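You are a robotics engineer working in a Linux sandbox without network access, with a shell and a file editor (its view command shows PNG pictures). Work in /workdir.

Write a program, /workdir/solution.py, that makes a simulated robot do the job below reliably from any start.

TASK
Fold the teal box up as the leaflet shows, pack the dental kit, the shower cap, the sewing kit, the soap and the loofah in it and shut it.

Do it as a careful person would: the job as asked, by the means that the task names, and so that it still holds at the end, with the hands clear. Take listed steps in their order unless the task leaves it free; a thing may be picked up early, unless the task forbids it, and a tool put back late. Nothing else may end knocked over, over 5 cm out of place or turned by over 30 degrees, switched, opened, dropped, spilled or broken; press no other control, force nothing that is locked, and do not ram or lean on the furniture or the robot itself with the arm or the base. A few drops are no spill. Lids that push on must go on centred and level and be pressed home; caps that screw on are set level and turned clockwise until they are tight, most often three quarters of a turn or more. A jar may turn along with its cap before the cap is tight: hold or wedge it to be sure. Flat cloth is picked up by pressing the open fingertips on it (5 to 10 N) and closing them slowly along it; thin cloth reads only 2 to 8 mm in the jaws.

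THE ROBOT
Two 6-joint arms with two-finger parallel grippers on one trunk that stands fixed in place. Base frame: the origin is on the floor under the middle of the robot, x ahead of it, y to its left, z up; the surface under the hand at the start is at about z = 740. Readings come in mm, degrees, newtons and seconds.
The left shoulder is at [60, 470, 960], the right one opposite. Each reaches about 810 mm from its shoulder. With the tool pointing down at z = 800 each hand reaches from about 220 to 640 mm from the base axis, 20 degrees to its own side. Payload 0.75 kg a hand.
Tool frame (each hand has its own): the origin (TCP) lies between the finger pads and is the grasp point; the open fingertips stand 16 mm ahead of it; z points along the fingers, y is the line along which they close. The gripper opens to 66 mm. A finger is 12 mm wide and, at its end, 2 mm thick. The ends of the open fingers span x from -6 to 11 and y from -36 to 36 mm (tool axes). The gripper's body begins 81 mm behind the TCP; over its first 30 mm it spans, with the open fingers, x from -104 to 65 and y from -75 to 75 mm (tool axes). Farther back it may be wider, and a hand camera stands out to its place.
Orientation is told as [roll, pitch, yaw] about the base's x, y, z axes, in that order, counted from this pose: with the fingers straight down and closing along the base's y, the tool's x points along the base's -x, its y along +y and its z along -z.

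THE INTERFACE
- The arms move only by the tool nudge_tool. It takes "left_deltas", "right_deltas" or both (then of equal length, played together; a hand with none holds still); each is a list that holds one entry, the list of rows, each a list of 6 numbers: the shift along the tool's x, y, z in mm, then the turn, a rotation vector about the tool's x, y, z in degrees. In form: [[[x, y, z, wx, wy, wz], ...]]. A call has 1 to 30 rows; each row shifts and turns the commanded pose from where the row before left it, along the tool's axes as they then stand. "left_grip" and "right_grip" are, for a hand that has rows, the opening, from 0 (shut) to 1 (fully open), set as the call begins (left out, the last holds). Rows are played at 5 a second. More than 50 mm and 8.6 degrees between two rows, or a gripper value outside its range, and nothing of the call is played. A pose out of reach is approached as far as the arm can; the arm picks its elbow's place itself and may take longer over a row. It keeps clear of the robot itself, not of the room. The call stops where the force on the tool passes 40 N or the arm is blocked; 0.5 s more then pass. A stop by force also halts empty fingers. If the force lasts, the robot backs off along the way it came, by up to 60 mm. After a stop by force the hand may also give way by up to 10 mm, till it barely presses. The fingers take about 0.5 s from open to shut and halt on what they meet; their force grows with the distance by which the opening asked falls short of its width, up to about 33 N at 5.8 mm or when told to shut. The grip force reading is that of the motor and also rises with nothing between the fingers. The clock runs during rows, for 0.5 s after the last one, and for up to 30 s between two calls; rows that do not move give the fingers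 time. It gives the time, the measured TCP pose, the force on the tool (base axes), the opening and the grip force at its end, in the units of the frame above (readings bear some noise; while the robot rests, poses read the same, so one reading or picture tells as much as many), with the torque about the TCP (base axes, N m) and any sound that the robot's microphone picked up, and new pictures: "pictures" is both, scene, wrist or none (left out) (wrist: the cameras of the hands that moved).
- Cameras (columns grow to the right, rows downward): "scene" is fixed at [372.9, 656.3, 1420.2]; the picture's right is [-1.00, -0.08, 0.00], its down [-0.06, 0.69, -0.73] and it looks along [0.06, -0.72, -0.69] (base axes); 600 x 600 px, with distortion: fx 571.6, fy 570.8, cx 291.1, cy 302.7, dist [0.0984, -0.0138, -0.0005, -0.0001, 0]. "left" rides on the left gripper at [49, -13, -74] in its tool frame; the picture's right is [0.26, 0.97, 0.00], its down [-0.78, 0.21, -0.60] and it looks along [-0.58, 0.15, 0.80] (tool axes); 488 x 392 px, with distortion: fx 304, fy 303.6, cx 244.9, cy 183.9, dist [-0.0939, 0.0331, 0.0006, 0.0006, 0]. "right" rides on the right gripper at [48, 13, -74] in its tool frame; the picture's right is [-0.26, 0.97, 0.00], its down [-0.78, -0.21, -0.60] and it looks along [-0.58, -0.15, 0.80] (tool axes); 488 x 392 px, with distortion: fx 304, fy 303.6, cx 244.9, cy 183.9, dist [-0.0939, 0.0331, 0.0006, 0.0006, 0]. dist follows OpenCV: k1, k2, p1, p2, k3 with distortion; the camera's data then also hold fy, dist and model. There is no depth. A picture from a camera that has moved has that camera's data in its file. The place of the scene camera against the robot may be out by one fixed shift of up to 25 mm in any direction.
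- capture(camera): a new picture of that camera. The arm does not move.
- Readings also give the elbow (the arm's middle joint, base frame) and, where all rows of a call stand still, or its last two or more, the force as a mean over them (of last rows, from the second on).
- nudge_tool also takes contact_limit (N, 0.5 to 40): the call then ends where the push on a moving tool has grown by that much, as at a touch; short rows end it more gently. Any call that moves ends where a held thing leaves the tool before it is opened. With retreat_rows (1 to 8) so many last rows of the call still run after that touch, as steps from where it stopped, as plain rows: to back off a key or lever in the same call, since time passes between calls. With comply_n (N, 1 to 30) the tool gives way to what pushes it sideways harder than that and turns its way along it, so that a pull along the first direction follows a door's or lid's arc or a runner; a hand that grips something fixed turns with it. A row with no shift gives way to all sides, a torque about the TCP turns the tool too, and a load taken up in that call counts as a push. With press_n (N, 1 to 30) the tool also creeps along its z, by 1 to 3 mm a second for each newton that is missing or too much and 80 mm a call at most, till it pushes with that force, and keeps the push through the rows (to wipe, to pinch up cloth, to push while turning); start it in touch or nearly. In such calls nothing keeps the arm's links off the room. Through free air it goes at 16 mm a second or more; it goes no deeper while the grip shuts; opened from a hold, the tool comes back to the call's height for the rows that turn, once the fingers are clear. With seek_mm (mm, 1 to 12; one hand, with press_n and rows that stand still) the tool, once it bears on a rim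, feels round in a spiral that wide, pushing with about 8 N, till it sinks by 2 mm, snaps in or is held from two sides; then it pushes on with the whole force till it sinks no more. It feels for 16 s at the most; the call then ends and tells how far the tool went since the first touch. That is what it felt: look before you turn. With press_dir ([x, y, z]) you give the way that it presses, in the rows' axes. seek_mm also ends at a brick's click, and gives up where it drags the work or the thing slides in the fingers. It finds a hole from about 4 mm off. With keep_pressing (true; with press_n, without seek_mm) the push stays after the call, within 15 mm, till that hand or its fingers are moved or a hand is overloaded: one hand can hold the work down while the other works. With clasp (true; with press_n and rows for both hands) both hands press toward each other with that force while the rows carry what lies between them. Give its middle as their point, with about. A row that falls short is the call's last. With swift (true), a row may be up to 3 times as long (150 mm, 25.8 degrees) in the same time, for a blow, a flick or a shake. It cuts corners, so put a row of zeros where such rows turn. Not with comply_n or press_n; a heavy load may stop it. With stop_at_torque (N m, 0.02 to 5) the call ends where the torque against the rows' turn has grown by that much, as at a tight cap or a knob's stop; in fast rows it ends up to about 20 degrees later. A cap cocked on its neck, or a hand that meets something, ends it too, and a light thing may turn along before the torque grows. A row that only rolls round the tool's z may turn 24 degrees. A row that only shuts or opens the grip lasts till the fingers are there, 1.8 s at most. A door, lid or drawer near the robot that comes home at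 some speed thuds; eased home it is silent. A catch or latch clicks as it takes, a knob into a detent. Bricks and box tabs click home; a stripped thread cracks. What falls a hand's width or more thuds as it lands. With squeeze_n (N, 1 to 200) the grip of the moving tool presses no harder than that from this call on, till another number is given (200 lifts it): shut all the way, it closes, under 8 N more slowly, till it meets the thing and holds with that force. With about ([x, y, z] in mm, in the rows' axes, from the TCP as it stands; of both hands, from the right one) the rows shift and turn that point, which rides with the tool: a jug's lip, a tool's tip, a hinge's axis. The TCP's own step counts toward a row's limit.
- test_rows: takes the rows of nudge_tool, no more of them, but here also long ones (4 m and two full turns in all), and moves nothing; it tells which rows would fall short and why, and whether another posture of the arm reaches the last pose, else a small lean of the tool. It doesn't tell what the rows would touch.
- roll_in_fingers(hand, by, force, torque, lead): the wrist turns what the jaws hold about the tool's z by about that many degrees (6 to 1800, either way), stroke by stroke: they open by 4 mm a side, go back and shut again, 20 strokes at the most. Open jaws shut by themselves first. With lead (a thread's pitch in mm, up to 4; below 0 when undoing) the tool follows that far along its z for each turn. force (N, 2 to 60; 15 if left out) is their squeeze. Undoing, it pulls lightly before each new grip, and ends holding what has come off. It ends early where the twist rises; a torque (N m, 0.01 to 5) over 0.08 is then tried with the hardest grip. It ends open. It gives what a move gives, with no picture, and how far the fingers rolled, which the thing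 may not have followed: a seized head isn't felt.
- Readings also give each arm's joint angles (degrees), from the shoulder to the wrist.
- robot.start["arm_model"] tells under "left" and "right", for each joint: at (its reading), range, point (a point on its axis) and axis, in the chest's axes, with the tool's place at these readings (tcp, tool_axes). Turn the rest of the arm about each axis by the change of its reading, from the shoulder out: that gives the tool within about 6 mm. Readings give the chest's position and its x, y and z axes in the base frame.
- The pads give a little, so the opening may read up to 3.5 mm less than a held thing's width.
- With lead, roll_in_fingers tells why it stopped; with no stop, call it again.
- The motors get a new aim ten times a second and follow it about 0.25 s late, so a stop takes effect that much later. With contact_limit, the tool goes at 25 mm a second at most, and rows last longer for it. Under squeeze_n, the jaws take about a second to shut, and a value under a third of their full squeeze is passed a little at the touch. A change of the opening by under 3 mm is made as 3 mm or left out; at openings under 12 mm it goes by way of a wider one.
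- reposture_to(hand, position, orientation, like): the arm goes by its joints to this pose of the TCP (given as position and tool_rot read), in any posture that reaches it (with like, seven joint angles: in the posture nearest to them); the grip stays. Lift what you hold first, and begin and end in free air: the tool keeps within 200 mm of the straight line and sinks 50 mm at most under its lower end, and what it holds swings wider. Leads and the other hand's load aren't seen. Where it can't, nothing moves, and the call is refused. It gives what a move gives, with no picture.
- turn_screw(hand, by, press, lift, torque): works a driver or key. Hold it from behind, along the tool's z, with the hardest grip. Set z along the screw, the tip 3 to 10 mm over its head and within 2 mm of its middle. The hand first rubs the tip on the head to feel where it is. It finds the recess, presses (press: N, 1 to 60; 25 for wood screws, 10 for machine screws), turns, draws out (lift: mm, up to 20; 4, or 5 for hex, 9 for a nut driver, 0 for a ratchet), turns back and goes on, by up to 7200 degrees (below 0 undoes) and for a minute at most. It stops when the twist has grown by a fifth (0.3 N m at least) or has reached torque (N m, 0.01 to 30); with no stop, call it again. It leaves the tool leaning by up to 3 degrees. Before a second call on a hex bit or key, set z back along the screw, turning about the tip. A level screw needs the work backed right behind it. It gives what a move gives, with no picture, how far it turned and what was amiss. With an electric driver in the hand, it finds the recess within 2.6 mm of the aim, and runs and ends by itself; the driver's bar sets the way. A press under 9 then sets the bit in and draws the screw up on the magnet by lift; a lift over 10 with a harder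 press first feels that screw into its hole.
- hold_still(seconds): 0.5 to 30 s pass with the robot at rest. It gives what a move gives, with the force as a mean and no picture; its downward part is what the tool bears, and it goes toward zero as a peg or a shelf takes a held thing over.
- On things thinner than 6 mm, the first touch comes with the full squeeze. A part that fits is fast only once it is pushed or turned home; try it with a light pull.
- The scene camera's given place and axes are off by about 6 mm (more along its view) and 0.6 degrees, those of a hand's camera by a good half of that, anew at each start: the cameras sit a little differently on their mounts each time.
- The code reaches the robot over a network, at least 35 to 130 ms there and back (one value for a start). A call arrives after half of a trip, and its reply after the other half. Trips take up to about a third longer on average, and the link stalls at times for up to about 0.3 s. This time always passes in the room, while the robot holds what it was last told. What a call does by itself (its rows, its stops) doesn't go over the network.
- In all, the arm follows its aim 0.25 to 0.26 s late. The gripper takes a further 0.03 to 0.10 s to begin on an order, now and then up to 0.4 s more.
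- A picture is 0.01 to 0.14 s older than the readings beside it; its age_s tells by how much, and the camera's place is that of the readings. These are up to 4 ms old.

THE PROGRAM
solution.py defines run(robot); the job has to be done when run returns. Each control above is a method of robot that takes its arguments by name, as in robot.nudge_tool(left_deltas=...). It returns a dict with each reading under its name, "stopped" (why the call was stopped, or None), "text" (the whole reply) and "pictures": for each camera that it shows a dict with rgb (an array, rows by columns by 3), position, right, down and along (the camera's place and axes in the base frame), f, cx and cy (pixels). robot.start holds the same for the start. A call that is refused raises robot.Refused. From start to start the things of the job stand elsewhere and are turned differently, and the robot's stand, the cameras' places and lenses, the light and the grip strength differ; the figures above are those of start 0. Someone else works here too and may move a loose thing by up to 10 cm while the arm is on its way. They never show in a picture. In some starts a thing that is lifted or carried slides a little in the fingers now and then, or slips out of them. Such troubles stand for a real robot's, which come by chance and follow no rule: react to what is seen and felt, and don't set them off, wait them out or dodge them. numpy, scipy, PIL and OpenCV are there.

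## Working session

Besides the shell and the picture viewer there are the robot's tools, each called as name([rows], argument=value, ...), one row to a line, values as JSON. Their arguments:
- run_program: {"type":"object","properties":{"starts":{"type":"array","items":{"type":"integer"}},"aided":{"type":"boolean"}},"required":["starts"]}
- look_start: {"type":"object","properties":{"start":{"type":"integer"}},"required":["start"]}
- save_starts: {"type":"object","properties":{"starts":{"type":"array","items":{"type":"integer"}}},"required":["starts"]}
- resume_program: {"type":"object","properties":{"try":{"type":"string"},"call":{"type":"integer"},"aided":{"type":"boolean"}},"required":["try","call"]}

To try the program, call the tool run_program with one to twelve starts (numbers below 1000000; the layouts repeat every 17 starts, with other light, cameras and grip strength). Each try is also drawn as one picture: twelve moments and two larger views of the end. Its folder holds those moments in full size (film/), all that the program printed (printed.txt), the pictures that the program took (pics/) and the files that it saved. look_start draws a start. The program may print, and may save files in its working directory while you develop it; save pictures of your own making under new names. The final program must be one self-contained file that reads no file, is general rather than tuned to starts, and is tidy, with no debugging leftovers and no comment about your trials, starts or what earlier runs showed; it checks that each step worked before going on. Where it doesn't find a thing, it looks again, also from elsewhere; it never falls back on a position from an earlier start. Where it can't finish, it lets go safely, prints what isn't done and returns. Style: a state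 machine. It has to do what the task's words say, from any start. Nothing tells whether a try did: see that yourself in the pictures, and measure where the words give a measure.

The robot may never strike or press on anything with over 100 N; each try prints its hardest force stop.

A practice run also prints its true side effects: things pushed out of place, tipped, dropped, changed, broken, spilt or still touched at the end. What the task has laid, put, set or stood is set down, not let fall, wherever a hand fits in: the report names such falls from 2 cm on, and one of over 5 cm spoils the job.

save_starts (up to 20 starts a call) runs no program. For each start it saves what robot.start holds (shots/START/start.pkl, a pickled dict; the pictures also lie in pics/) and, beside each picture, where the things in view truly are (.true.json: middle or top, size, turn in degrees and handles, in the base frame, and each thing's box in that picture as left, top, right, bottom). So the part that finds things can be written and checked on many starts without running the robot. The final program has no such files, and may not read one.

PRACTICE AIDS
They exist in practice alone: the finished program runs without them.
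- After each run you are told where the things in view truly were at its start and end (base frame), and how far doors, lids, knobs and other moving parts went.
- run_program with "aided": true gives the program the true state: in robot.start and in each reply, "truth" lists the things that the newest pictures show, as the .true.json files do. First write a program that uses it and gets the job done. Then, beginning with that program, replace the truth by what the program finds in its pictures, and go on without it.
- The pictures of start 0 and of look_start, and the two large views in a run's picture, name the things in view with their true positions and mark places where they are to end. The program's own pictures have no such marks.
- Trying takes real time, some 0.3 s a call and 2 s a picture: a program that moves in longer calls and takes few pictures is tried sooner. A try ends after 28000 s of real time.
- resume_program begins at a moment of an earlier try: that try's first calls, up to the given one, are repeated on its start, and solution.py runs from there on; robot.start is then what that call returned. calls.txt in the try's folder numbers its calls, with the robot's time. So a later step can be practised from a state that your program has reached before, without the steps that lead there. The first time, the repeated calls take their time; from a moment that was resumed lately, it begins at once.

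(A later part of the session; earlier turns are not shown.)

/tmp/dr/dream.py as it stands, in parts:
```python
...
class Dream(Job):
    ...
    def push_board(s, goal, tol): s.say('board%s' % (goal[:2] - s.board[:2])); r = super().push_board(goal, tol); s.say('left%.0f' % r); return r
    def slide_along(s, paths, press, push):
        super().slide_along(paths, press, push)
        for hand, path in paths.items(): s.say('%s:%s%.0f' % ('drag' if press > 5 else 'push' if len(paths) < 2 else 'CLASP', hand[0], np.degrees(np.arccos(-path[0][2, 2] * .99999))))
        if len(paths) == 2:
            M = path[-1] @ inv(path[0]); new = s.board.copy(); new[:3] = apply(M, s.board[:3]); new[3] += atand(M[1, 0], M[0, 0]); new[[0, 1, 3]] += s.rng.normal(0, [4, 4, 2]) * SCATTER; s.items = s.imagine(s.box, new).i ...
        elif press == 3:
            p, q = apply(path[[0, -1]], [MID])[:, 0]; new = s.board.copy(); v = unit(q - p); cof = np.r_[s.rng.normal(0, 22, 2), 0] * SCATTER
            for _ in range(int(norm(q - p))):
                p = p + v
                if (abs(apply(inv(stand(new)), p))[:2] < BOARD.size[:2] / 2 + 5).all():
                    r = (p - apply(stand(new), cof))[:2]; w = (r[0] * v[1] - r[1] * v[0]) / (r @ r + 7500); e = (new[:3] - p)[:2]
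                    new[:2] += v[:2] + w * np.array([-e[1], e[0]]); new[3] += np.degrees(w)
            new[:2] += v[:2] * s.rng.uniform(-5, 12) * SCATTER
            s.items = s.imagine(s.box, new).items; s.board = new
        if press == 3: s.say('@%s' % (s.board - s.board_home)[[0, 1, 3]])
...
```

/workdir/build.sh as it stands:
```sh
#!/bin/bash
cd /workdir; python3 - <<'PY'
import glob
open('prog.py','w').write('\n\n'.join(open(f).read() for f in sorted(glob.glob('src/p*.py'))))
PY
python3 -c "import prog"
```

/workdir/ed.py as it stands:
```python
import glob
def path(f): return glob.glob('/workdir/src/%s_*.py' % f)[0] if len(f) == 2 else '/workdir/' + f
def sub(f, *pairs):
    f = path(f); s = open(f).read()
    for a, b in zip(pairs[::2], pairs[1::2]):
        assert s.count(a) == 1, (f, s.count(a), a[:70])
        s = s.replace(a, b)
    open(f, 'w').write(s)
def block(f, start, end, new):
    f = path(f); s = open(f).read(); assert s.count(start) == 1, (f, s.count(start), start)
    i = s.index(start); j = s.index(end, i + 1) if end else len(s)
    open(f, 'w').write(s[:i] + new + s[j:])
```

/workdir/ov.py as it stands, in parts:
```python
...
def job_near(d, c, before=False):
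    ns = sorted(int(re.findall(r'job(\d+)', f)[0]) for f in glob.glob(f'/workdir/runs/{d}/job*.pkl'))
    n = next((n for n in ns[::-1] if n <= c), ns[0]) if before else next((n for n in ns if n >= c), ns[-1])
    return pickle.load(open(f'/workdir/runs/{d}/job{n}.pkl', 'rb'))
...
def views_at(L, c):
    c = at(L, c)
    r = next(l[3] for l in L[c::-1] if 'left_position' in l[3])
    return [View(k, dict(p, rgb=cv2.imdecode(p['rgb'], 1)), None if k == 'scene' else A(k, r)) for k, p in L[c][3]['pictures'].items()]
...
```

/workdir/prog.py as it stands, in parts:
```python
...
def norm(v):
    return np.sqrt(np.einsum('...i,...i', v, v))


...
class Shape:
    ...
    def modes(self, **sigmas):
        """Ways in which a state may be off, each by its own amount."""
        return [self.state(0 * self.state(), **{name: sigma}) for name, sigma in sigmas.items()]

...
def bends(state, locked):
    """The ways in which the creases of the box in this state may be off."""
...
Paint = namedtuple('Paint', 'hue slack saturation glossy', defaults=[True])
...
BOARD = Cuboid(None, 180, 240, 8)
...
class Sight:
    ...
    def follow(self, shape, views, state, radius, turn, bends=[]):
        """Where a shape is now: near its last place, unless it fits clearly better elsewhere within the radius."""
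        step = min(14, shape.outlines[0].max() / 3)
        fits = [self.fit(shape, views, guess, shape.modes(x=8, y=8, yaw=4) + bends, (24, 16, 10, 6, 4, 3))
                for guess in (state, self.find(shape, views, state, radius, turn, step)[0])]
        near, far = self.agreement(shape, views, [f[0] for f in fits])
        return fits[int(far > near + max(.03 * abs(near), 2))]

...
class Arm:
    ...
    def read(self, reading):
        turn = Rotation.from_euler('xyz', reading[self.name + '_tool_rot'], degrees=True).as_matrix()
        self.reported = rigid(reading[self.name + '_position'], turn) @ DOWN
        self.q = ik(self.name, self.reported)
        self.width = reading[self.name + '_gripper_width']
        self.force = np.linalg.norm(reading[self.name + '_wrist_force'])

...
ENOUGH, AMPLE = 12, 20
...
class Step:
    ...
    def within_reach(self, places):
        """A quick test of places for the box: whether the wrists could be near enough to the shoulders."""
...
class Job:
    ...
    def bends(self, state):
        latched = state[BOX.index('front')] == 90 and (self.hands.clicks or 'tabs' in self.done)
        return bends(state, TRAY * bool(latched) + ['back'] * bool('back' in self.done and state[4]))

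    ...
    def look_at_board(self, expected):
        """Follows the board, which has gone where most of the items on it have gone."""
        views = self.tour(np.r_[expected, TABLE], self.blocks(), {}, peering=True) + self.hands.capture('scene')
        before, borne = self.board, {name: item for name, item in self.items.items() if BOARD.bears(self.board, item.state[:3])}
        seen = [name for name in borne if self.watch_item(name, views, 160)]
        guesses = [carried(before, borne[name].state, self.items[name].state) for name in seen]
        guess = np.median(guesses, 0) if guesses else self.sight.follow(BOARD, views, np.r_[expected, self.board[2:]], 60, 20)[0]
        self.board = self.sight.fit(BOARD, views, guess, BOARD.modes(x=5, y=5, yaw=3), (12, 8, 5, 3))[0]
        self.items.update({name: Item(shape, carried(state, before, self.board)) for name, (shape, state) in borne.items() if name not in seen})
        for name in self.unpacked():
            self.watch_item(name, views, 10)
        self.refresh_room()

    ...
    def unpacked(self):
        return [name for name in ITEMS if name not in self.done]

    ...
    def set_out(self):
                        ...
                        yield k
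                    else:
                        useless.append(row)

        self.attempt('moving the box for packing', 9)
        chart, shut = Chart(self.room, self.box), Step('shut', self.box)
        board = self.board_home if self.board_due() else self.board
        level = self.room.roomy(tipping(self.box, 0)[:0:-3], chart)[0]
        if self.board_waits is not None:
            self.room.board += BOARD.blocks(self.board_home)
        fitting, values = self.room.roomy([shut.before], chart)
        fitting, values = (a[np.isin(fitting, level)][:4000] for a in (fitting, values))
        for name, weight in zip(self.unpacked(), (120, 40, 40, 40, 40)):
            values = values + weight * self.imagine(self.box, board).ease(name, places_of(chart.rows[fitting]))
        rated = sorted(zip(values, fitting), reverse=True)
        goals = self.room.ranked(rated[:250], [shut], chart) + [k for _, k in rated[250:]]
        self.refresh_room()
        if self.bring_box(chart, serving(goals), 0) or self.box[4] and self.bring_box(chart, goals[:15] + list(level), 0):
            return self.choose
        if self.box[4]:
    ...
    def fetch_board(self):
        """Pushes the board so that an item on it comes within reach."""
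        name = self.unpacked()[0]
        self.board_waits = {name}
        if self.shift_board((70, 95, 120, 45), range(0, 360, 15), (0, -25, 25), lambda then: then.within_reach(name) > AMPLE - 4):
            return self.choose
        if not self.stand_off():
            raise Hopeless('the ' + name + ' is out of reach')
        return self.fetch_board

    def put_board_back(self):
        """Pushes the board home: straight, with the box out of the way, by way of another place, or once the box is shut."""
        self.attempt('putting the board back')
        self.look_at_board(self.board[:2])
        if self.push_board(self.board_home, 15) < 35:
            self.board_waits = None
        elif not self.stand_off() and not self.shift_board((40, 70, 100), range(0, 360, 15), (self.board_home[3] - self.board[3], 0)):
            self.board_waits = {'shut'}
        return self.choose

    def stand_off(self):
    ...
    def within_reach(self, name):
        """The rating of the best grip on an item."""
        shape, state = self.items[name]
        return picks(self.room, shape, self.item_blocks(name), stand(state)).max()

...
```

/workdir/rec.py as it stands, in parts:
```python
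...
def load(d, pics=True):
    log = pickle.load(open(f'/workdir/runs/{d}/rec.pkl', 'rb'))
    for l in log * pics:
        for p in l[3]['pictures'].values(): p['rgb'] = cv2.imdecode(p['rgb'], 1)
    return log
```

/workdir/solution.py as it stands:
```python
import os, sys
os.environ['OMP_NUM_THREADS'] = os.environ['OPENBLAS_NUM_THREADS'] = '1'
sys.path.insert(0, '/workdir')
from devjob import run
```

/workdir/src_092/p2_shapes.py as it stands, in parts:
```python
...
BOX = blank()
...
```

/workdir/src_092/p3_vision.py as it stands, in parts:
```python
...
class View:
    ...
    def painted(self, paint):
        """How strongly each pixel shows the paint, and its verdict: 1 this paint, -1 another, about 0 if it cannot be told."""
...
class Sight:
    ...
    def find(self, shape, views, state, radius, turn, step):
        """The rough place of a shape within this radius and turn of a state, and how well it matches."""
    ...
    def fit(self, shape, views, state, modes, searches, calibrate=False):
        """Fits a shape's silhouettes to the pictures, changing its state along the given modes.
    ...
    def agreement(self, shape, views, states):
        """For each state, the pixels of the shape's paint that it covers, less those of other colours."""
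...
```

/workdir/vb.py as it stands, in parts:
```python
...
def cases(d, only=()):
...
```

```bash
cd /workdir && sed -i 's/def slide_along(s, paths, press, push):/def slide_along(s, paths, press, push, *a):/; s/super().slide_along(paths, press, push)/super().slide_along(paths, press, push, *a)/' dream.py && PACK=1 ./bg.sh 26 43; grep -E 'see (6[0-9]+) box' runs/092_start131/out.txt | sed -E 's/ (R|L|fr|to|in|rfe|lfe|rbe|lbe)=[-0-9]+\/[-0-9]+//g' ; python3 ov.py 092_start131 653 654 655; sed -n '/def follow/,/def find_leaflet/p' src/p3_vision.py; cat vb.py
```

```text
   see 615 box [323.8 103.  -19.5   0. ] err [-4.2  1. ] 0.5 tilt 0 moved 2 ba=33/33 fl=57/60 rw=99/97 lw=97/98
   see 655 box [318.9 129.6 -18.1   0. ] err [ 0.9 16.6] -0.1 tilt 0 moved 27 ba=34/32 fl=70/59 rw=98/97 lw=96/98
   see 693 box [312.9 112.5 -17.5   0. ] err [-5.1 -1.5] 0.5 tilt 0 moved 18 ba=28/32 fl=58/59 rw=95/97 lw=97/98
    def follow(self, shape, views, state, radius, turn, bends=[]):
        """Where a shape is now: near its last place, unless it fits clearly better elsewhere within the radius."""
        step = min(14, shape.outlines[0].max() / 3)
        fits = [self.fit(shape, views, guess, shape.modes(x=8, y=8, yaw=4) + bends, (24, 16, 10, 6, 4, 3))
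                for guess in (state, self.find(shape, views, state, radius, turn, step)[0])]
        near, far = self.agreement(shape, views, [f[0] for f in fits])
        return fits[int(far > near + max(.03 * abs(near), 2))]

    def agreement(self, shape, views, states):
        """For each state, the pixels of the shape's paint that it covers, less those of other colours."""
        scores = np.zeros(len(states))
        for view in views:
            pose, verdict = self.pose(view), view.painted(shape.paint)[1][2::6, 2::6]
            y, x = np.nonzero(verdict)
            rays = np.c_[6 * x + 2, 6 * y + 2, np.ones(len(x))] @ (pose[:3, :3] @ inv(view.K)).T
            level = pose[:3, 3] + rays * (states[0][2] + shape.thick - pose[2, 3]) / np.minimum(rays[:, 2:], -.01)
            weight = np.clip((pose[2, 3] - TABLE - 50) / 220, .2, 1) ** 2 * self.unscreened(shape, pose[:3, 3], level)
            scores += [weight * verdict[y, x] @ shape.covers(shape.frames(s), pose[:3, 3], rays) for s in states]
        return scores
"""vb.py run[:call,call]... : every box sighting again, offline; prints those that are off"""
import sys, os
os.environ['OMP_NUM_THREADS'] = os.environ['OPENBLAS_NUM_THREADS'] = '1'
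from ov import *
from multiprocessing import Pool
def cases(d, only=()):
    L = rec.load(d, False)
    for c, n, box, rivals, *kind in pickle.load(open(f'/workdir/runs/{d}/seen.pkl', 'rb')):
        if only and c not in only: continue
        j = Job.__new__(Job); j.__dict__.update(job_near(d, c - 1, True)); j.box = box; j.doubted = BOX.state(); j.items = {k: Item(ITEMS[k], s) for k, s in j.items.items()}
        caps = [l[0] for l in L if l[1] == 'capture' and l[0] <= c][-n:]
        tb, T = true_box(L, c, box); b = T['teal box']
        def err(s, b=b, tb=tb): return np.r_[apply(BOX.frames(s)[0], (0, 0, 1.5))[:2] - b['centre'][:2], wrap(s[3] - b['yaw']), s[4] - b['tilt'], (s - tb)[5:]]
        yield c, j, [v for k in caps for v in views_at(L, k)], rivals or kind == ['look'] and [box], err
def one(arg):
    d, _, only = arg.partition(':'); R = []; t = time.time()
    for c, j, V, rivals, err in cases(d, list(map(int, only.split(','))) if only else ()):
        old = err(j.box); said = j.watch_box(V, rivals) if rivals or not hasattr(j, 'check_box') else bool(j.check_box(V))
        R.append((c, bool(rivals), old, err(j.box), said))
    mid = np.median([r[3][:3] for r in R], 0) * (not only); off = lambda e: norm((e[:3] - mid) * [1, 1, 2]); out = []
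    for c, riv, a, b, said in R:
        if off(b) > 5 or only or said is False: out.append('   %d %s %.0f -> %.0f %s %s' % (c, 'look' if riv else 'check', off(a), off(b), ' '.join('%s%+.0f' % (devjob.short(n), x) for n, x in zip(['tilt'] + BOX.names[1:], b[3:]) if abs(x) > 12), 'MOVED' * (said is False)))
    return '\n'.join(['%s n %d mid %s look %s check %s %.0fs' % (d, len(R), mid, *[np.percentile([off(r[3]) for r in R if r[1] == k] or [0], [50, 90]) for k in (1, 0)], time.time() - t)] + out)
if __name__ == '__main__':
    args = [a for p in sys.argv[1:] for a in ([p] if ':' in p else sorted(os.path.basename(f) for f in glob.glob('runs/' + p + '*')))]
    for s in Pool(2).imap(one, args): print(s, flush=True)
```

View /workdir/v/a.png

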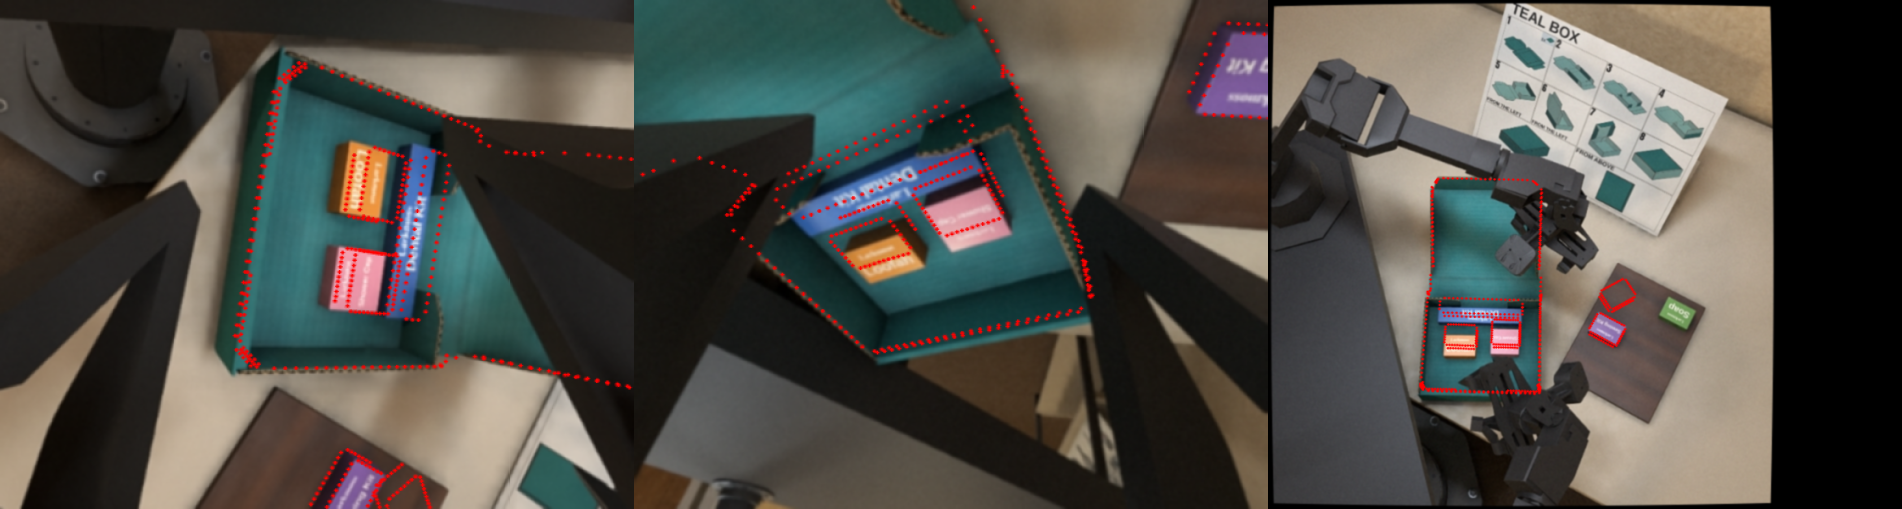

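```bash
cd /workdir && sed -n '/^class Sight/,/def follow/p' src/p3_vision.py; cat > t1.py <<'E'
from vb import *
for c,j,V,rivals,err in cases('092_start131',[655]):
    S=j.sight; b=j.bends(j.box); print('old',err(j.box)[:3])
    g=S.find(BOX,V,j.box,130,30,14)[0]; print('find',err(g)[:3])
    for s0 in (j.box,g):
        s=s0
        for R in ((24,),(24,16),(24,16,10,6,4,3),(24,24,16,16,10,6,4,3)):
            s,_,n=S.fit(BOX,V,s0,BOX.modes(x=8,y=8,yaw=4)+b,R); print(R,err(s)[:3],s[8:11],n,S.agreement(BOX,V,[s]))
    t=j.box.copy(); t[:2]-=err(t)[:2]+[4,0]; t[3]-=err(t)[2]; print('true',S.agreement(BOX,V,[t,j.box]))
    s,_,n=S.fit(BOX,V,t,BOX.modes(x=8,y=8,yaw=4)+b,(24,16,10,6,4,3)); print(err(s)[:3],n,S.agreement(BOX,V,[s]))
E
python3 t1.py; sed -E 's/ [lr]> / /g' dream.txt | cut -c1-700
```

```text
class Sight:
    """Finds things in views, and the errors of the cameras' places along with them."""
    MOUNT, JOINTS, STAND = [4, 4, 7, .4, .4, .4], [1.5, .5, .5, 2, 2, 2], [15, 15, 15, .7, .7, .7]
    PRIOR = {'left': np.r_[MOUNT, JOINTS], 'right': np.r_[MOUNT, JOINTS], 'scene': np.array(STAND)}

    def __init__(self):
        self.errors = {camera: 0. * prior for camera, prior in self.PRIOR.items()}
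        self.screen = None

    def pose(self, view):
        return view.pose(self.errors[view.camera])

    def unscreened(self, shape, eye, points):
        """Which of these points of an item are not hidden by the box, whose frames are the screen."""
        if shape not in ITEMS.values():
            return np.ones(len(points), bool)
        return ~BOX.covers(self.screen, eye, points - eye, .995)

    def match(self, judge, views, samples, state, radius, turn, step):
        """Tries places around a state; samples(state, eye) gives points where judge(view) should be high, and where low."""
        best = None
        for step in (step, step / 3):
            size = max(norm(np.concatenate(samples(state, self.pose(views[0])[:3, 3]))[:, :2] - state[:2]).mean(), step)
            turns = np.linspace(-turn, turn, 2 * int(np.ceil(np.radians(turn) * size / step)) + 1)
            shifts = np.c_[grid(*[np.arange(-(radius // step), radius // step + 1) * step] * 2, [0])]
            score = np.zeros((len(turns), len(shifts)), np.float32)
            for view in views:
                pose = self.pose(view)
                blur = .4 * step * view.K[0, 0] / max(norm(state[:3] - pose[:3, 3]), 250)
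                verdict = cv2.GaussianBlur(judge(view), (0, 0), blur)
                P = pose[:3, :3] @ view.K.T
                moved = np.float32((shifts + state[:3] - pose[:3, 3]) @ P)
                for sign, points in zip((1, -1), samples(state, pose[:3, 3])):
                    points = points[::1 + len(points) // 60] - state[:3]
                    for i, turned in enumerate(np.float32(apply(rot('z', turns), points) @ P)):
                        x, y, z = (moved[:, None, k] + turned[:, k] for k in range(3))
                        z = np.maximum(z, 1e-3)
                        score[i] += sign * cv2.remap(verdict, x / z, y / z, cv2.INTER_NEAREST).mean(1)
            i, j = np.unravel_index(score.argmax(), score.shape)
            state, best = state.copy(), score[i, j]
            state[:2] += shifts[j, :2]
            state[3] += turns[i]
            radius, turn = step, min(turn, np.degrees(step / size))
        return state, best

    def find(self, shape, views, state, radius, turn, step):
        """The rough place of a shape within this radius and turn of a state, and how well it matches."""
        def samples(s, eye):
            frames = shape.frames(s)
            n, out = shape.silhouette(frames, eye)
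            points = shape.rim_points(frames)[n]
            return points - .8 * step * out, points + .8 * step * out
        return self.match(lambda view: view.painted(shape.paint)[1], views, samples, state, radius, turn, step)

    def find_leaflet(self, views, state, radius, turn):
        face = [apply(LEAFLET_FACE, np.c_[p, np.zeros(len(p))]) for p in (LEAFLET_INK, LEAFLET_PAPER)]
        return self.match(lambda view: view.painted(LEAFLET_PAINT)[1], views, lambda s, eye: [apply(stand(s), p) for p in face], state, radius, turn, 9)

    def find_desk(self, views, state, things):
        """The table's middle and its heading away from the robot; things are the outlines of what lies on it."""
        def covered(view):
            mask = np.zeros(view.rgb.shape[:2], np.uint8)
            for points in things:
                cv2.fillConvexPoly(mask, cv2.convexHull(np.int32(np.clip(view.project(self.pose(view), points), -9999, 9999))), 1)
            return mask

        def beside(view):
            return view.warmth()[cv2.dilate(covered(view), np.ones((61, 61))) > covered(view)]

        def judge(view):
            """High on the table, and low on walls and floor, which are yellower."""
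            table = np.nanmedian(np.concatenate([beside(v) for v in views if v.camera == view.camera]))
            return np.float32(np.where(covered(view), .1, np.nan_to_num(np.clip(table + .15 - view.warmth(), -.25, .15))))

        def rim(half):
            return np.c_[np.r_[grid((-1, 1), np.linspace(-.95, .95, 15)), grid(np.linspace(-.95, .95, 14), (-1, 1))] * half, np.zeros(58)]

        for radius, turn, step in ((200, 35, 24), (12, 1, 6)):
            state = self.match(judge, views, lambda s, eye: [apply(stand(s), rim(DESK + d)) for d in (-step - 8, step + 8)], state, radius, turn, step)[0]
        return state

    def fit(self, shape, views, state, modes, searches, calibrate=False):
        """Fits a shape's silhouettes to the pictures, changing its state along the given modes.

        Gives the state, the share of each mode's uncertainty that remains, and the number of rim points that agree.
        """
        cameras = list(self.errors) if calibrate else []
        z = np.concatenate([np.zeros(len(modes))] + [self.errors[c] / self.PRIOR[c] for c in cameras])
        cuts = np.cumsum([len(modes)] + [len(self.errors[c]) for c in cameras])

        def model(z):
            parts = np.split(z, cuts)
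            errors = {**self.errors, **{c: e * self.PRIOR[c] for c, e in zip(cameras, parts[1:])}}
            frames = shape.frames(state + parts[0] @ modes)
            return frames, shape.rim_points(frames), [view.pose(errors[view.camera]) for view in views], errors

        def misses(z):
            _, points, poses, _ = model(z)
            return np.concatenate([((view.project(pose, points[n]) - at) * normal).sum(1)
                                   for view, pose, (n, at, normal) in zip(views, poses, seen)])

        for search in searches:
            frames, points, poses, _ = model(z)
            seen = []
            for view, pose in zip(views, poses):
                n, out = shape.silhouette(frames, pose[:3, 3])
                shown = self.unscreened(shape, pose[:3, 3], points[n] + 2 * out)
                found, at, normal = view.edges(shape.paint, pose, points[n[shown]], out[shown], search)
                seen.append((n[shown][found], at, normal))
            r = misses(z)
            J = np.column_stack([(misses(z + dz) - r) / .01 for dz in .01 * np.eye(len(z))])
            step = 0 * z
            for _ in range(6):
                weight = .3 / (1 + ((r + J @ step) / max(search / 4, .7)) ** 2) / max(search / 4, 1)
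                H = J.T @ (weight[:, None] * J) + np.eye(len(z))
                step = -np.linalg.solve(H, J.T @ (weight * r) + z)
            z = z + step
        self.errors = model(z)[3]
        return state + z[:len(modes)] @ modes, np.sqrt(np.diag(inv(H)))[:len(modes)], int((abs(r + J @ step) < 1.5).sum())

    def follow(self, shape, views, state, radius, turn, bends=[]):
old [  5.8 -10.   -1.5]
find [-3.5  8.7 -1.5]
(24,) [-1.4  8.3 -0.2] [32.2  1.6 63.2] 151 [1500.2]
(24, 16) [-1.2 13.6 -0.1] [34.8  1.2 66.5] 155 [1492.5]
(24, 16, 10, 6, 4, 3) [ 0.6 15.6 -0.1] [34.2  2.2 69. ] 178 [1492.3]
(24, 24, 16, 16, 10, 6, 4, 3) [ 0.7 15.9 -0.1] [34.3  2.2 69.3] 185 [1492.3]
(24,) [-2.3 14.  -0.4] [34.7  1.4 66.2] 102 [1492.]
(24, 16) [-0.9 14.5 -0.1] [35.5  1.4 66.1] 153 [1496.5]
(24, 16, 10, 6, 4, 3) [ 0.9 16.6 -0. ] [34.5  2.3 69.7] 181 [1483.4]
(24, 24, 16, 16, 10, 6, 4, 3) [ 0.8 16.4 -0.1] [34.4  2.2 69.7] 182 [1485.1]
true [1454.5 1165.6]
[ 0.8 16.3 -0. ] 183 [1485.8]
```

```bash
cd /workdir && sed -n '1,/^class Sight/p' src/p3_vision.py; grep -n 'Paint\|PAINT\|^BOX\|^BOARD\|Cuboid(' src/p2_shapes.py; cat > t1.py <<'E'
from vb import *
for c,j,V,rivals,err in cases('092_start131',[655]):
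    ims=[]
    for v in V:
        w=v.painted(BOX.paint)[1]; ims.append(np.vstack([cv2.resize(cv2.cvtColor(np.uint8(v.rgb),cv2.COLOR_RGB2BGR),(500,420)),cv2.resize(cv2.cvtColor(np.uint8(128+127*np.clip(w,-1,1)),cv2.COLOR_GRAY2BGR),(500,420))]))
    cv2.imwrite('v/a.png',np.hstack(ims))
E
python3 t1.py
```

```text
# ------------------------------------------------------------------ seeing

def hulls(mask):
    """The mask with each patch filled out to its convex hull, over lettering."""
    filled = np.zeros(mask.shape, np.uint8)
    joined = cv2.morphologyEx(np.uint8(mask), cv2.MORPH_CLOSE, np.ones((5, 5)))
    for patch in cv2.findContours(joined, cv2.RETR_EXTERNAL, cv2.CHAIN_APPROX_SIMPLE)[0]:
        cv2.fillConvexPoly(filled, cv2.convexHull(patch), 1)
    return filled > 0


def grown(seeds, mask):
    """The seeds with those patches of the mask that consist of them to a good part."""
    _, labels = cv2.connectedComponents(np.uint8(seeds | mask), connectivity=4)
    share = np.bincount(labels.ravel(), seeds.ravel()) / np.maximum(np.bincount(labels.ravel()), 1)
    return seeds | (share > .12)[labels]


class View:
    """A picture freed of its lens's distortion."""

    def __init__(self, camera, picture, arm=None):
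        self.camera = camera
        self.K = np.array([[picture['f'], 0, picture['cx']], [0, picture.get('fy', picture['f']), picture['cy']], [0, 0, 1.]])
        rgb = cv2.undistort(np.ascontiguousarray(picture['rgb']), self.K, np.array(picture.get('dist', np.zeros(5)), float))
        self.rgb = cv2.GaussianBlur(rgb.astype(np.float32), (0, 0), .7)
        self.given = rigid(picture['position'], np.column_stack([picture[k] for k in ('right', 'down', 'along')]))
        if arm:
            self.q, self.mount = arm.q, inv(arm.reported) @ self.given
        self.maps = {}

    def pose(self, errors):
        """Where the camera truly is, given the errors of its mount (6) and of its arm's joints (6)."""
        if self.camera == 'scene':
            return self.given @ twist(errors)
        return fk(self.camera, self.q + errors[6:]) @ self.mount @ twist(errors)

    def project(self, pose, points):
        p = (points - pose[:3, 3]) @ (pose[:3, :3] @ self.K.T)
        return p[..., :2] / np.maximum(p[..., 2:], 1e-3)

    def painted(self, paint):
        """How strongly each pixel shows the paint, and its verdict: 1 this paint, -1 another, about 0 if it cannot be told."""
        if paint not in self.maps:
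            hue, saturation, value = cv2.split(cv2.cvtColor(self.rgb, cv2.COLOR_RGB2HSV))
            warm = self.rgb[..., 0] - self.rgb[..., 2]
            coloured = saturation * value > .25 * value + 5
            if paint is None:
                strength, mine = -value, (value < 110) & (warm > .22 * value + 2)
            else:
                strength = self.rgb @ np.float32(cosd(paint.hue - np.array([0, 120, 240])) * 2 / 3)
                mine = (abs(wrap(hue - paint.hue)) < paint.slack) & (saturation * value > paint.saturation * value + 4)
            other = (value > 110) | (warm > .2 * value + 2) | coloured
            if paint and paint.glossy:
                mine = grown(mine, (abs(wrap(hue - paint.hue)) < paint.slack) & (saturation > paint.saturation * np.interp(value, (170, 220), (1, .4))))
                other = np.where(other & (value < 230), 1, .2) * ~hulls(mine)
            self.maps[paint] = strength, np.where(mine, 1, -1. * other).astype(np.float32)
        return self.maps[paint]

    def warmth(self):
        """How yellow each pixel is; not a number on things that are dark or cold in colour."""
        warmth = np.log((self.rgb[..., 0] + 5) / (self.rgb[..., 2] + 5))
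        return np.where((self.rgb.max(-1) > 70) & (warmth > 0), warmth, np.nan)

    def edges(self, paint, pose, points, out, search):
        """The paint's borders near these silhouette points: which have one, where it is, and its normal (shorter from close by)."""
        strength, verdict = self.painted(paint)
        at = self.project(pose, points)
        normal = self.project(pose, points + .1 * out) - at
        coarse = np.clip(300 / norm(points - pose[:3, 3]), 1, 3)[:, None]
        normal *= coarse / (norm(normal)[:, None] + 1e-9)
        steps = np.arange(-search - 3, search + 3.1, .5)
        n = np.flatnonzero(((at > 0) & (at < verdict.shape[::-1])).all(1))
        x, y = np.moveaxis(at[n, None] + steps[:, None] * normal[n, None], -1, 0)
        s, v = map_coordinates(strength, [y, x], order=1), map_coordinates(verdict, [y, x], order=0)
        fall = s[:, 4:-8] - s[:, 8:-4]
        good = (v[:, :-12] > 0) & (v[:, 12:] < 0) & (fall > 6)
        good[:, 1:-1] &= (fall[:, 1:-1] >= fall[:, :-2]) & (fall[:, 1:-1] >= fall[:, 2:])
        good[:, [0, -1]] = False
        k = np.where(good, fall / (1 + abs(steps[6:-6]) / search), 0).argmax(1)
        found = np.flatnonzero(k)
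        n, k = n[found], k[found]
        a, b, c = (fall[found, k + i] for i in (-1, 0, 1))
        offset = steps[k + 6] + .25 * (a - c) / (a - 2 * b + c - 1e-6)
        return n, at[n] + offset[:, None] * normal[n], normal[n] / coarse[n] ** 2


class Sight:
119:class Cuboid(Shape):
147:    return Shape(Paint(183, 22, .22, False), 3., parts)
170:Paint = namedtuple('Paint', 'hue slack saturation glossy', defaults=[True])
172:BOX = blank()
173:BOARD = Cuboid(None, 180, 240, 8)
174:ITEMS = {'dental kit': Cuboid(Paint(219, 16, .3), 150, 28, 20),
175:         'shower cap': Cuboid(Paint(346, 22, .2), 50, 46, 20),
176:         'sewing kit': Cuboid(Paint(270, 25, .2), 56, 40, 17),
177:         'soap': Cuboid(Paint(103, 30, .22), 54, 40, 19),
178:         'loofah': Cuboid(Paint(30, 14, .55), 56, 38, 22)}
182:LEAFLET_PAINT = Paint(165, 42, .1, False)
```

View /workdir/v/a.png

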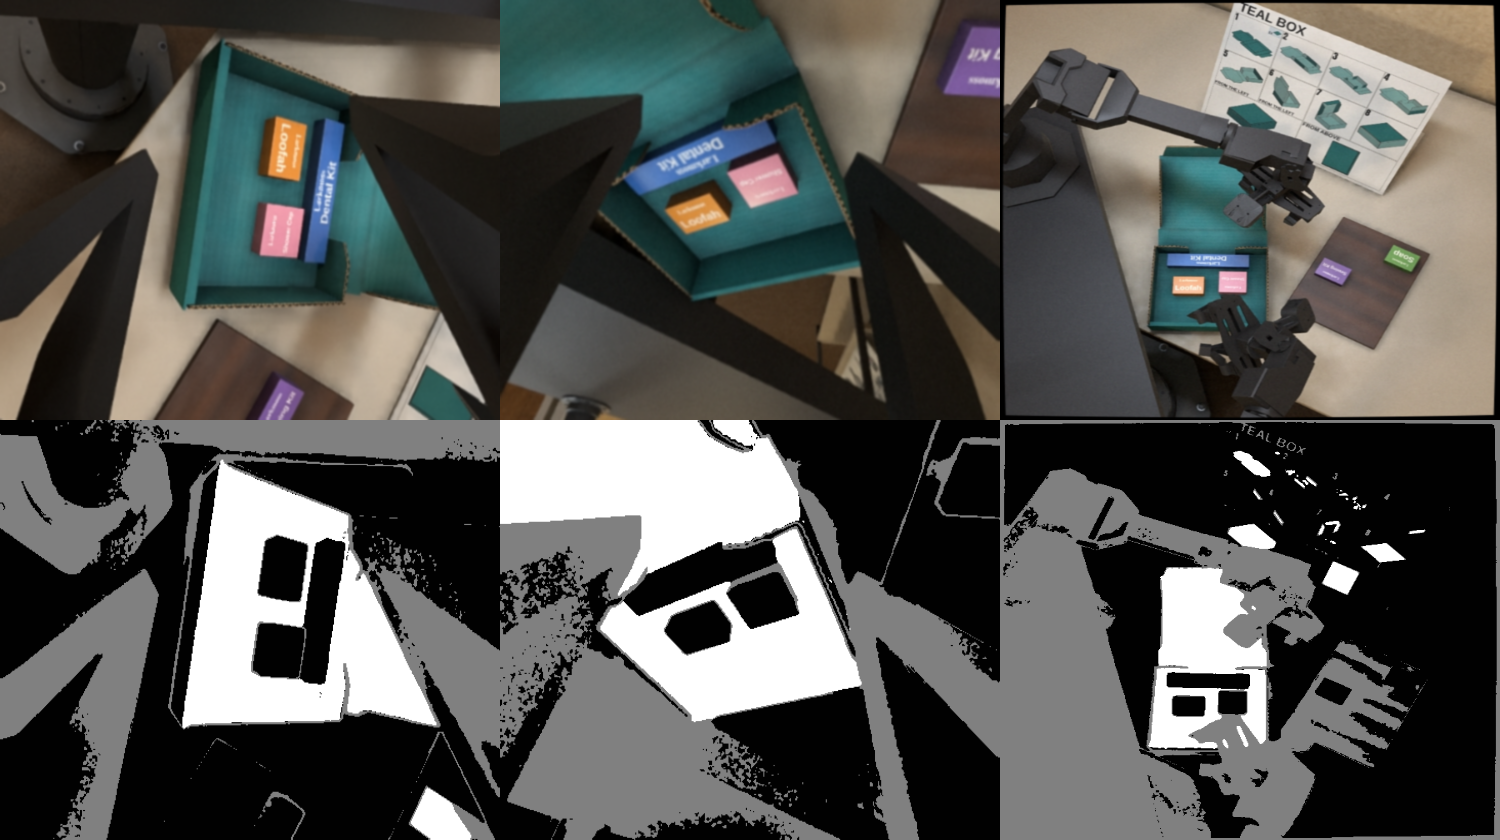

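```bash
cd /workdir && cat > t1.py <<'E'
from vb import *
for c,j,V,rivals,err in cases('092_start131',[655]):
    hsv=cv2.cvtColor(V[0].rgb,cv2.COLOR_RGB2HSV)
    for y in (70,130,200,250):
        x0=int(np.interp(y,(40,270),(195,165))); print(hsv[y,x0:x0+24:3].round(1).T)
E
python3 t1.py; sed -E 's/ [lr]> / /g' dream.txt | cut -c1-700;  time python3 vb.py 092_start131 092_start128 092_start110 092_start104 > o1; cat o1
```

```text
[[ 33.6  83.1 151.5 155.8 157.4 155.7 158.5 175.8]
 [  0.2   0.2   0.5   0.6   0.6   0.6   0.6   0.5]
 [ 56.6  40.2  29.5  32.   33.1  34.1  42.4  93.6]]
[[ 35.1 112.9 153.2 155.5 155.5 155.5 163.1 176.8]
 [  0.3   0.2   0.5   0.5   0.5   0.5   0.6   0.5]
 [ 79.8  47.2  49.1  53.7  58.6  59.   61.6 109.8]]
[[ 45.4 150.9 156.  156.9 159.  160.3 172.6 179.7]
 [  0.3   0.4   0.5   0.5   0.5   0.5   0.5   0.5]
 [ 70.5  48.3  55.   59.3  62.9  64.8  91.2 112.7]]
[[ 63.2 153.3 157.1 157.2 158.2 160.9 175.6 179.1]
 [  0.2   0.4   0.5   0.5   0.5   0.5   0.5   0.5]
 [ 65.1  55.7  62.3  66.2  67.4  68.2  99.9 115. ]]
092_start131 n 65 mid [-4.6  1.5  0.5] look [1.7 3. ] check [2.1 8.9] 40s
   650 check 16 -> 16  MOVED
   655 look 16 -> 16  
   672 check 16 -> 16  
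   676 check 16 -> 16  
   685 check 16 -> 16  
092_start128 n 60 mid [ 0.4 -2.2  0. ] look [1.2 3.4] check [ 1.3 15.7] 39s
   557 check 19 -> 19  
   573 check 19 -> 19  
   577 check 19 -> 19  
   586 check 19 -> 19  
   741 look 9 -> 7  
092_start110 n 64 mid [ 3.  -1.8 -0.3] look [1.7 3.3] check [2.  3.4] 38s
092_start104 n 61 mid [ 9.9 -1.  -0. ] look [1.4 3.3] check [ 2.2 16.4] 35s
   519 check 19 -> 19  
   536 check 19 -> 19  
   541 check 19 -> 19  
   551 check 19 -> 19  
real	1m17.713s
user	2m20.743s
sys	0m0.550s
```

```bash
cd /workdir && cat > t2.py <<'E'
from ed import *
sub('p2', "Paint(183, 22, .22, False)", "Paint(174, 31, .22, False)")
sub('p8', """            self.board_waits = {'shut'}
        return self.choose
""", """            self.board_waits = {'shut'}
        return self.review
""", """lambda then: then.within_reach(name) > AMPLE - 4):
            return self.choose
""", """lambda then: then.within_reach(name) > AMPLE - 4):
            return self.review
""")
E
python3 t2.py && ./build.sh && python3 vb.py 092_start131 092_start128 092_start110 092_start104 091_start94 091_start79 > o1; cat o1;  sed -E 's/ [lr]> / /g' dream.txt | cut -c1-700
```

```text
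092_start131 n 65 mid [-4.6  1.4  0.5] look [1.5 2.8] check [2.2 8.9] 41s
   650 check 16 -> 16  
   672 check 16 -> 16  
   676 check 16 -> 16  
   685 check 16 -> 16  
092_start128 n 60 mid [ 0.5 -2.5  0. ] look [1.3 3.1] check [ 1.3 15.5] 39s
   557 check 18 -> 18  
   573 check 18 -> 18  
   577 check 18 -> 18  
   586 check 18 -> 18  
092_start110 n 64 mid [ 3.  -1.7 -0.3] look [1.6 3.1] check [1.9 3.4] 38s
092_start104 n 61 mid [ 9.9 -1.  -0. ] look [1.3 3.2] check [ 2.2 16.4] 36s
   519 check 19 -> 19  
   536 check 19 -> 19  
   541 check 19 -> 19  
   551 check 19 -> 19  
091_start94 n 69 mid [ 2.6 -0.4  0.2] look [1.5 2.3] check [1.8 2.4] 40s
   580 check 9 -> 9 ba+20 
   589 check 9 -> 9 ba+20 
091_start79 n 58 mid [5.1 2.9 0.2] look [1.3 3.1] check [1.4 3.3] 38s
26 =>[473 218 47] board[-94 78] push:r42 @[ 65 -33  3] LOW5 CLASP:l15 CLASP:r30 @[-7 1 -0] left7 de:l38 se:l48 lo:l36 sh:l24 so:l12 ->[408 218 29  0] s:L15 | DONE sim 885 calls 475 pics 198 cpu 229 low 5
43 =>[481 226 51] board[-79 95] LOW3 CLASP:l42 CLASP:r15 @[-6 -3 2] left7 de:l38 se:l48 lo:l36 sh:l24 so:l12 ->[406 223 26  0] s:L15 | DONE sim 860 calls 452 pics 190 cpu 231 low 3
```

```bash
cd /workdir && cat > t2.py <<'E'
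from ed import *
sub('p8', """        guess = np.median(guesses, 0) if guesses else self.sight.follow(BOARD, views, np.r_[expected, self.board[2:]], 60, 20)[0]
""", """        if len(guesses) < 3:
            guesses.append(self.sight.follow(BOARD, views, np.r_[expected, self.board[2:]], 80, 20)[0])
        guess = np.median(guesses, 0) if len(guesses) > 2 else guesses[np.argmax(self.sight.agreement(BOARD, views, guesses))]
""", """        if self.board_waits is not None:
            self.look_at_board(self.board[:2])
        return self.choose
""", """        if self.board_waits is not None or self.unpacked():
            self.look_at_board(self.board[:2])
        return self.choose
""")
E
python3 t2.py && ./build.sh && rm -rf src_092 && cp -r src src_093 && grep -n -A5 'def carried' src/*.py; cat > t1.py <<'E'
from vb import *
import re
# board sightings with few items: error of follow alone, and agreement at truth
for d in sorted(glob.glob('runs/092*')):
    d=d[5:]; L=rec.load(d,False); T=open(f'runs/{d}/out.txt').read(); out=[]
    for c,s in re.findall(r'see (\d+) board \[([^]]*)\]',T):
        c=int(c); b=np.r_[np.array(s.split(),float),0]; S=job_near(d,c,True)['sight']
        V=[v for k in [l[0] for l in L if l[1]=='capture' and l[0]<=c][-3:] for v in views_at(L,k)]
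        f=S.follow(BOARD,V,b+[40,-40,0,10,0],80,20)[0]; a=S.agreement(BOARD,V,[b,f,b+[40,0,0,0,0],b+[0,-40,0,0,0],b+[-30,-30,0,0,0]])
        out.append('%.0f/%.0f%s'%(norm((f-b)[:2]),f[3]-b[3],'!'*(a.argmax()>1)))
    print(d,*out,flush=True)
E
python3 t1.py
```

```text
src/p2_shapes.py:99:def carried(state, old, new):
src/p2_shapes.py-100-    """A state that goes along with another thing's move on the table."""
src/p2_shapes.py-101-    return np.r_[apply(stand(new) @ inv(stand(old)), state[:3])[:2], state[2], state[3] + new[3] - old[3], state[4:]]
src/p2_shapes.py-102-
src/p2_shapes.py-103-
src/p2_shapes.py-104-def offset(first, second):Traceback (most recent call last):
  File "/workdir/t1.py", line 10, in <module>
    out.append('%.0f/%.0f%s'%(norm((f-b)[:2]),f[3]-b[3],'!'*(a.argmax()>1)))
                                                        ~~~^^~~~~~~~~~~~~~
TypeError: can't multiply sequence by non-int of type 'numpy.bool'
```

```bash
cd /workdir && sed -i "s/'!'\*(a.argmax()>1)/'!'*int(a.argmax()>1)/" t1.py && python3 t1.py
```

```text
092_start104 0/0 0/-0 2/0 0/0
092_start108 0/-0 0/0! 0/0 0/0 39/0! 0/-0
092_start110 0/-0 51/-0 38/-0 0/-0! 0/0!
092_start111 0/-0 0/0 0/0 0/-0 0/-0 0/0
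092_start114 0/-0 0/0 0/-0 0/0 0/0 0/0
092_start127
092_start128 0/0 0/0 0/-0 0/-0 0/-0 39/0
092_start131 0/-0 0/-0 0/0 0/-0 0/0 0/-0
```

run_program(starts=[102,103,105,106,107,109,112,113,115,116,117,118], aided=true)

```text
start 102: the simulator could not run this start; take another

start 103: the simulator could not run this start; take another

start 105: the simulator could not run this start; take another

start 106: the simulator could not run this start; take another

start 107: the simulator could not run this start; take another

start 109: the simulator could not run this start; take another

start 112: the simulator could not run this start; take another

start 113: the simulator could not run this start; take another

start 115: the simulator could not run this start; take another

start 116: the simulator could not run this start; take another

start 117: the simulator could not run this start; take another

start 118: the simulator could not run this start; take another
```

```bash
cd /workdir; df -h . /tmp | cat; du -sh runs; ls runs | tail -4; ls runs/093* 2>/dev/null | head; free -m; ps aux --sort=-%mem | head -5 | cut -c1-150; python3 -c "import solution; print('ok')"
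```

```text
Filesystem      Size  Used Avail Use% Mounted on
/dev/vda        252G   13G   70G  15% /
/dev/vda        252G   13G   70G  15% /
11G	runs
093_start115
093_start116
093_start117
093_start118
runs/093_start102:
out.txt
pics
printed.txt
solution.py

runs/093_start103:
job24.pkl
out.txt
pics
               total        used        free      shared  buff/cache   available
Mem:            3984         339        3663          13         212        3645
Swap:              0           0           0
USER       PID %CPU %MEM    VSZ   RSS TTY      STAT START   TIME COMMAND
root         1  0.4  0.3  69208 15620 ?        S<Ll Jan03   4:44 /process_api --firecracker-init --addr 0.0.0.0:2024 --max-ws-buffer-size 32768 --bloc
agent     4120  0.0  0.1   7112  4236 ?        R    01:18   0:00 ps aux --sort=-%mem
agent     4122  0.0  0.0   7696  3316 ?        S    01:18   0:00 cut -c1-150
ok
```

```bash
cd /workdir && for d in runs/093*; do echo "$d: $(ls $d | tr '\n' ' ' | cut -c1-100) pics $(ls $d/pics | wc -l) $(stat -c %y $d/solution.py | cut -c12-19) $(stat -c %y $d/out.txt | cut -c12-19)"; tail -n 1 $d/out.txt | cut -c1-130; tail -n 2 $d/printed.txt | cut -c1-200; done; dmesg 2>/dev/null | tail -5
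```

```text
runs/093_start102: out.txt pics printed.txt solution.py  pics 32 00:43:13 01:16:53
   see 25 loofah True [ 436.9 -284.9  748.   -95.6] ('err', array([-4.1, -3.9]), np.float64(-0.6), 759.0, 0)
runs/093_start103: job24.pkl out.txt pics printed.txt solution.py  pics 32 00:42:54 01:17:56
== 24 t43 real2101 move_box
runs/093_start105: job24.pkl out.txt pics printed.txt solution.py  pics 32 00:43:13 01:17:54
== 24 t37 real2080 fold right left margin 28
runs/093_start106: job22.pkl out.txt pics printed.txt solution.py  pics 32 00:42:54 01:17:31
== 22 t31 real2077 fold right left margin 26
runs/093_start107: out.txt pics printed.txt solution.py  pics 32 00:43:09 00:44:19
   see 23 soap True [527.3   0.8 740.   41.6] ('err', array([ 3.3, -0.2]), np.float64(-1.4), 757.0, 0)
runs/093_start109: job24.pkl out.txt pics printed.txt solution.py  pics 32 00:42:51 01:17:39
== 24 t44 real2087 fold right left margin 28
runs/093_start112: job24.pkl out.txt pics printed.txt solution.py  pics 32 00:43:12 01:17:53
== 24 t35 real2080 fold right left margin 22
runs/093_start113: out.txt pics printed.txt solution.py  pics 32 00:42:32 00:44:09
   see 25 loofah True [483.3 -77.7 748.   40.7] ('err', array([7.3, 3.3]), np.float64(-0.3), 759.0, 0)
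runs/093_start115: job23.pkl out.txt pics printed.txt solution.py  pics 32 00:42:33 01:16:10
== 23 t35 real2015 fold right left margin 27
runs/093_start116: job26.pkl out.txt pics printed.txt solution.py  pics 32 00:42:32 01:17:17
== 26 t48 real2084 fold right left margin 28
runs/093_start117: job24.pkl out.txt pics printed.txt solution.py  pics 32 00:42:51 01:16:33
   see 24 loofah True [ 378.4 -358.1  748.    62.1] ('err', array([-6.6, -0.1]), np.float64(0.1), 759.0, 0)
runs/093_start118: job23.pkl out.txt pics printed.txt solution.py  pics 32 00:42:32 01:16:10
== 23 t36 real2016 fold right left margin 28
```

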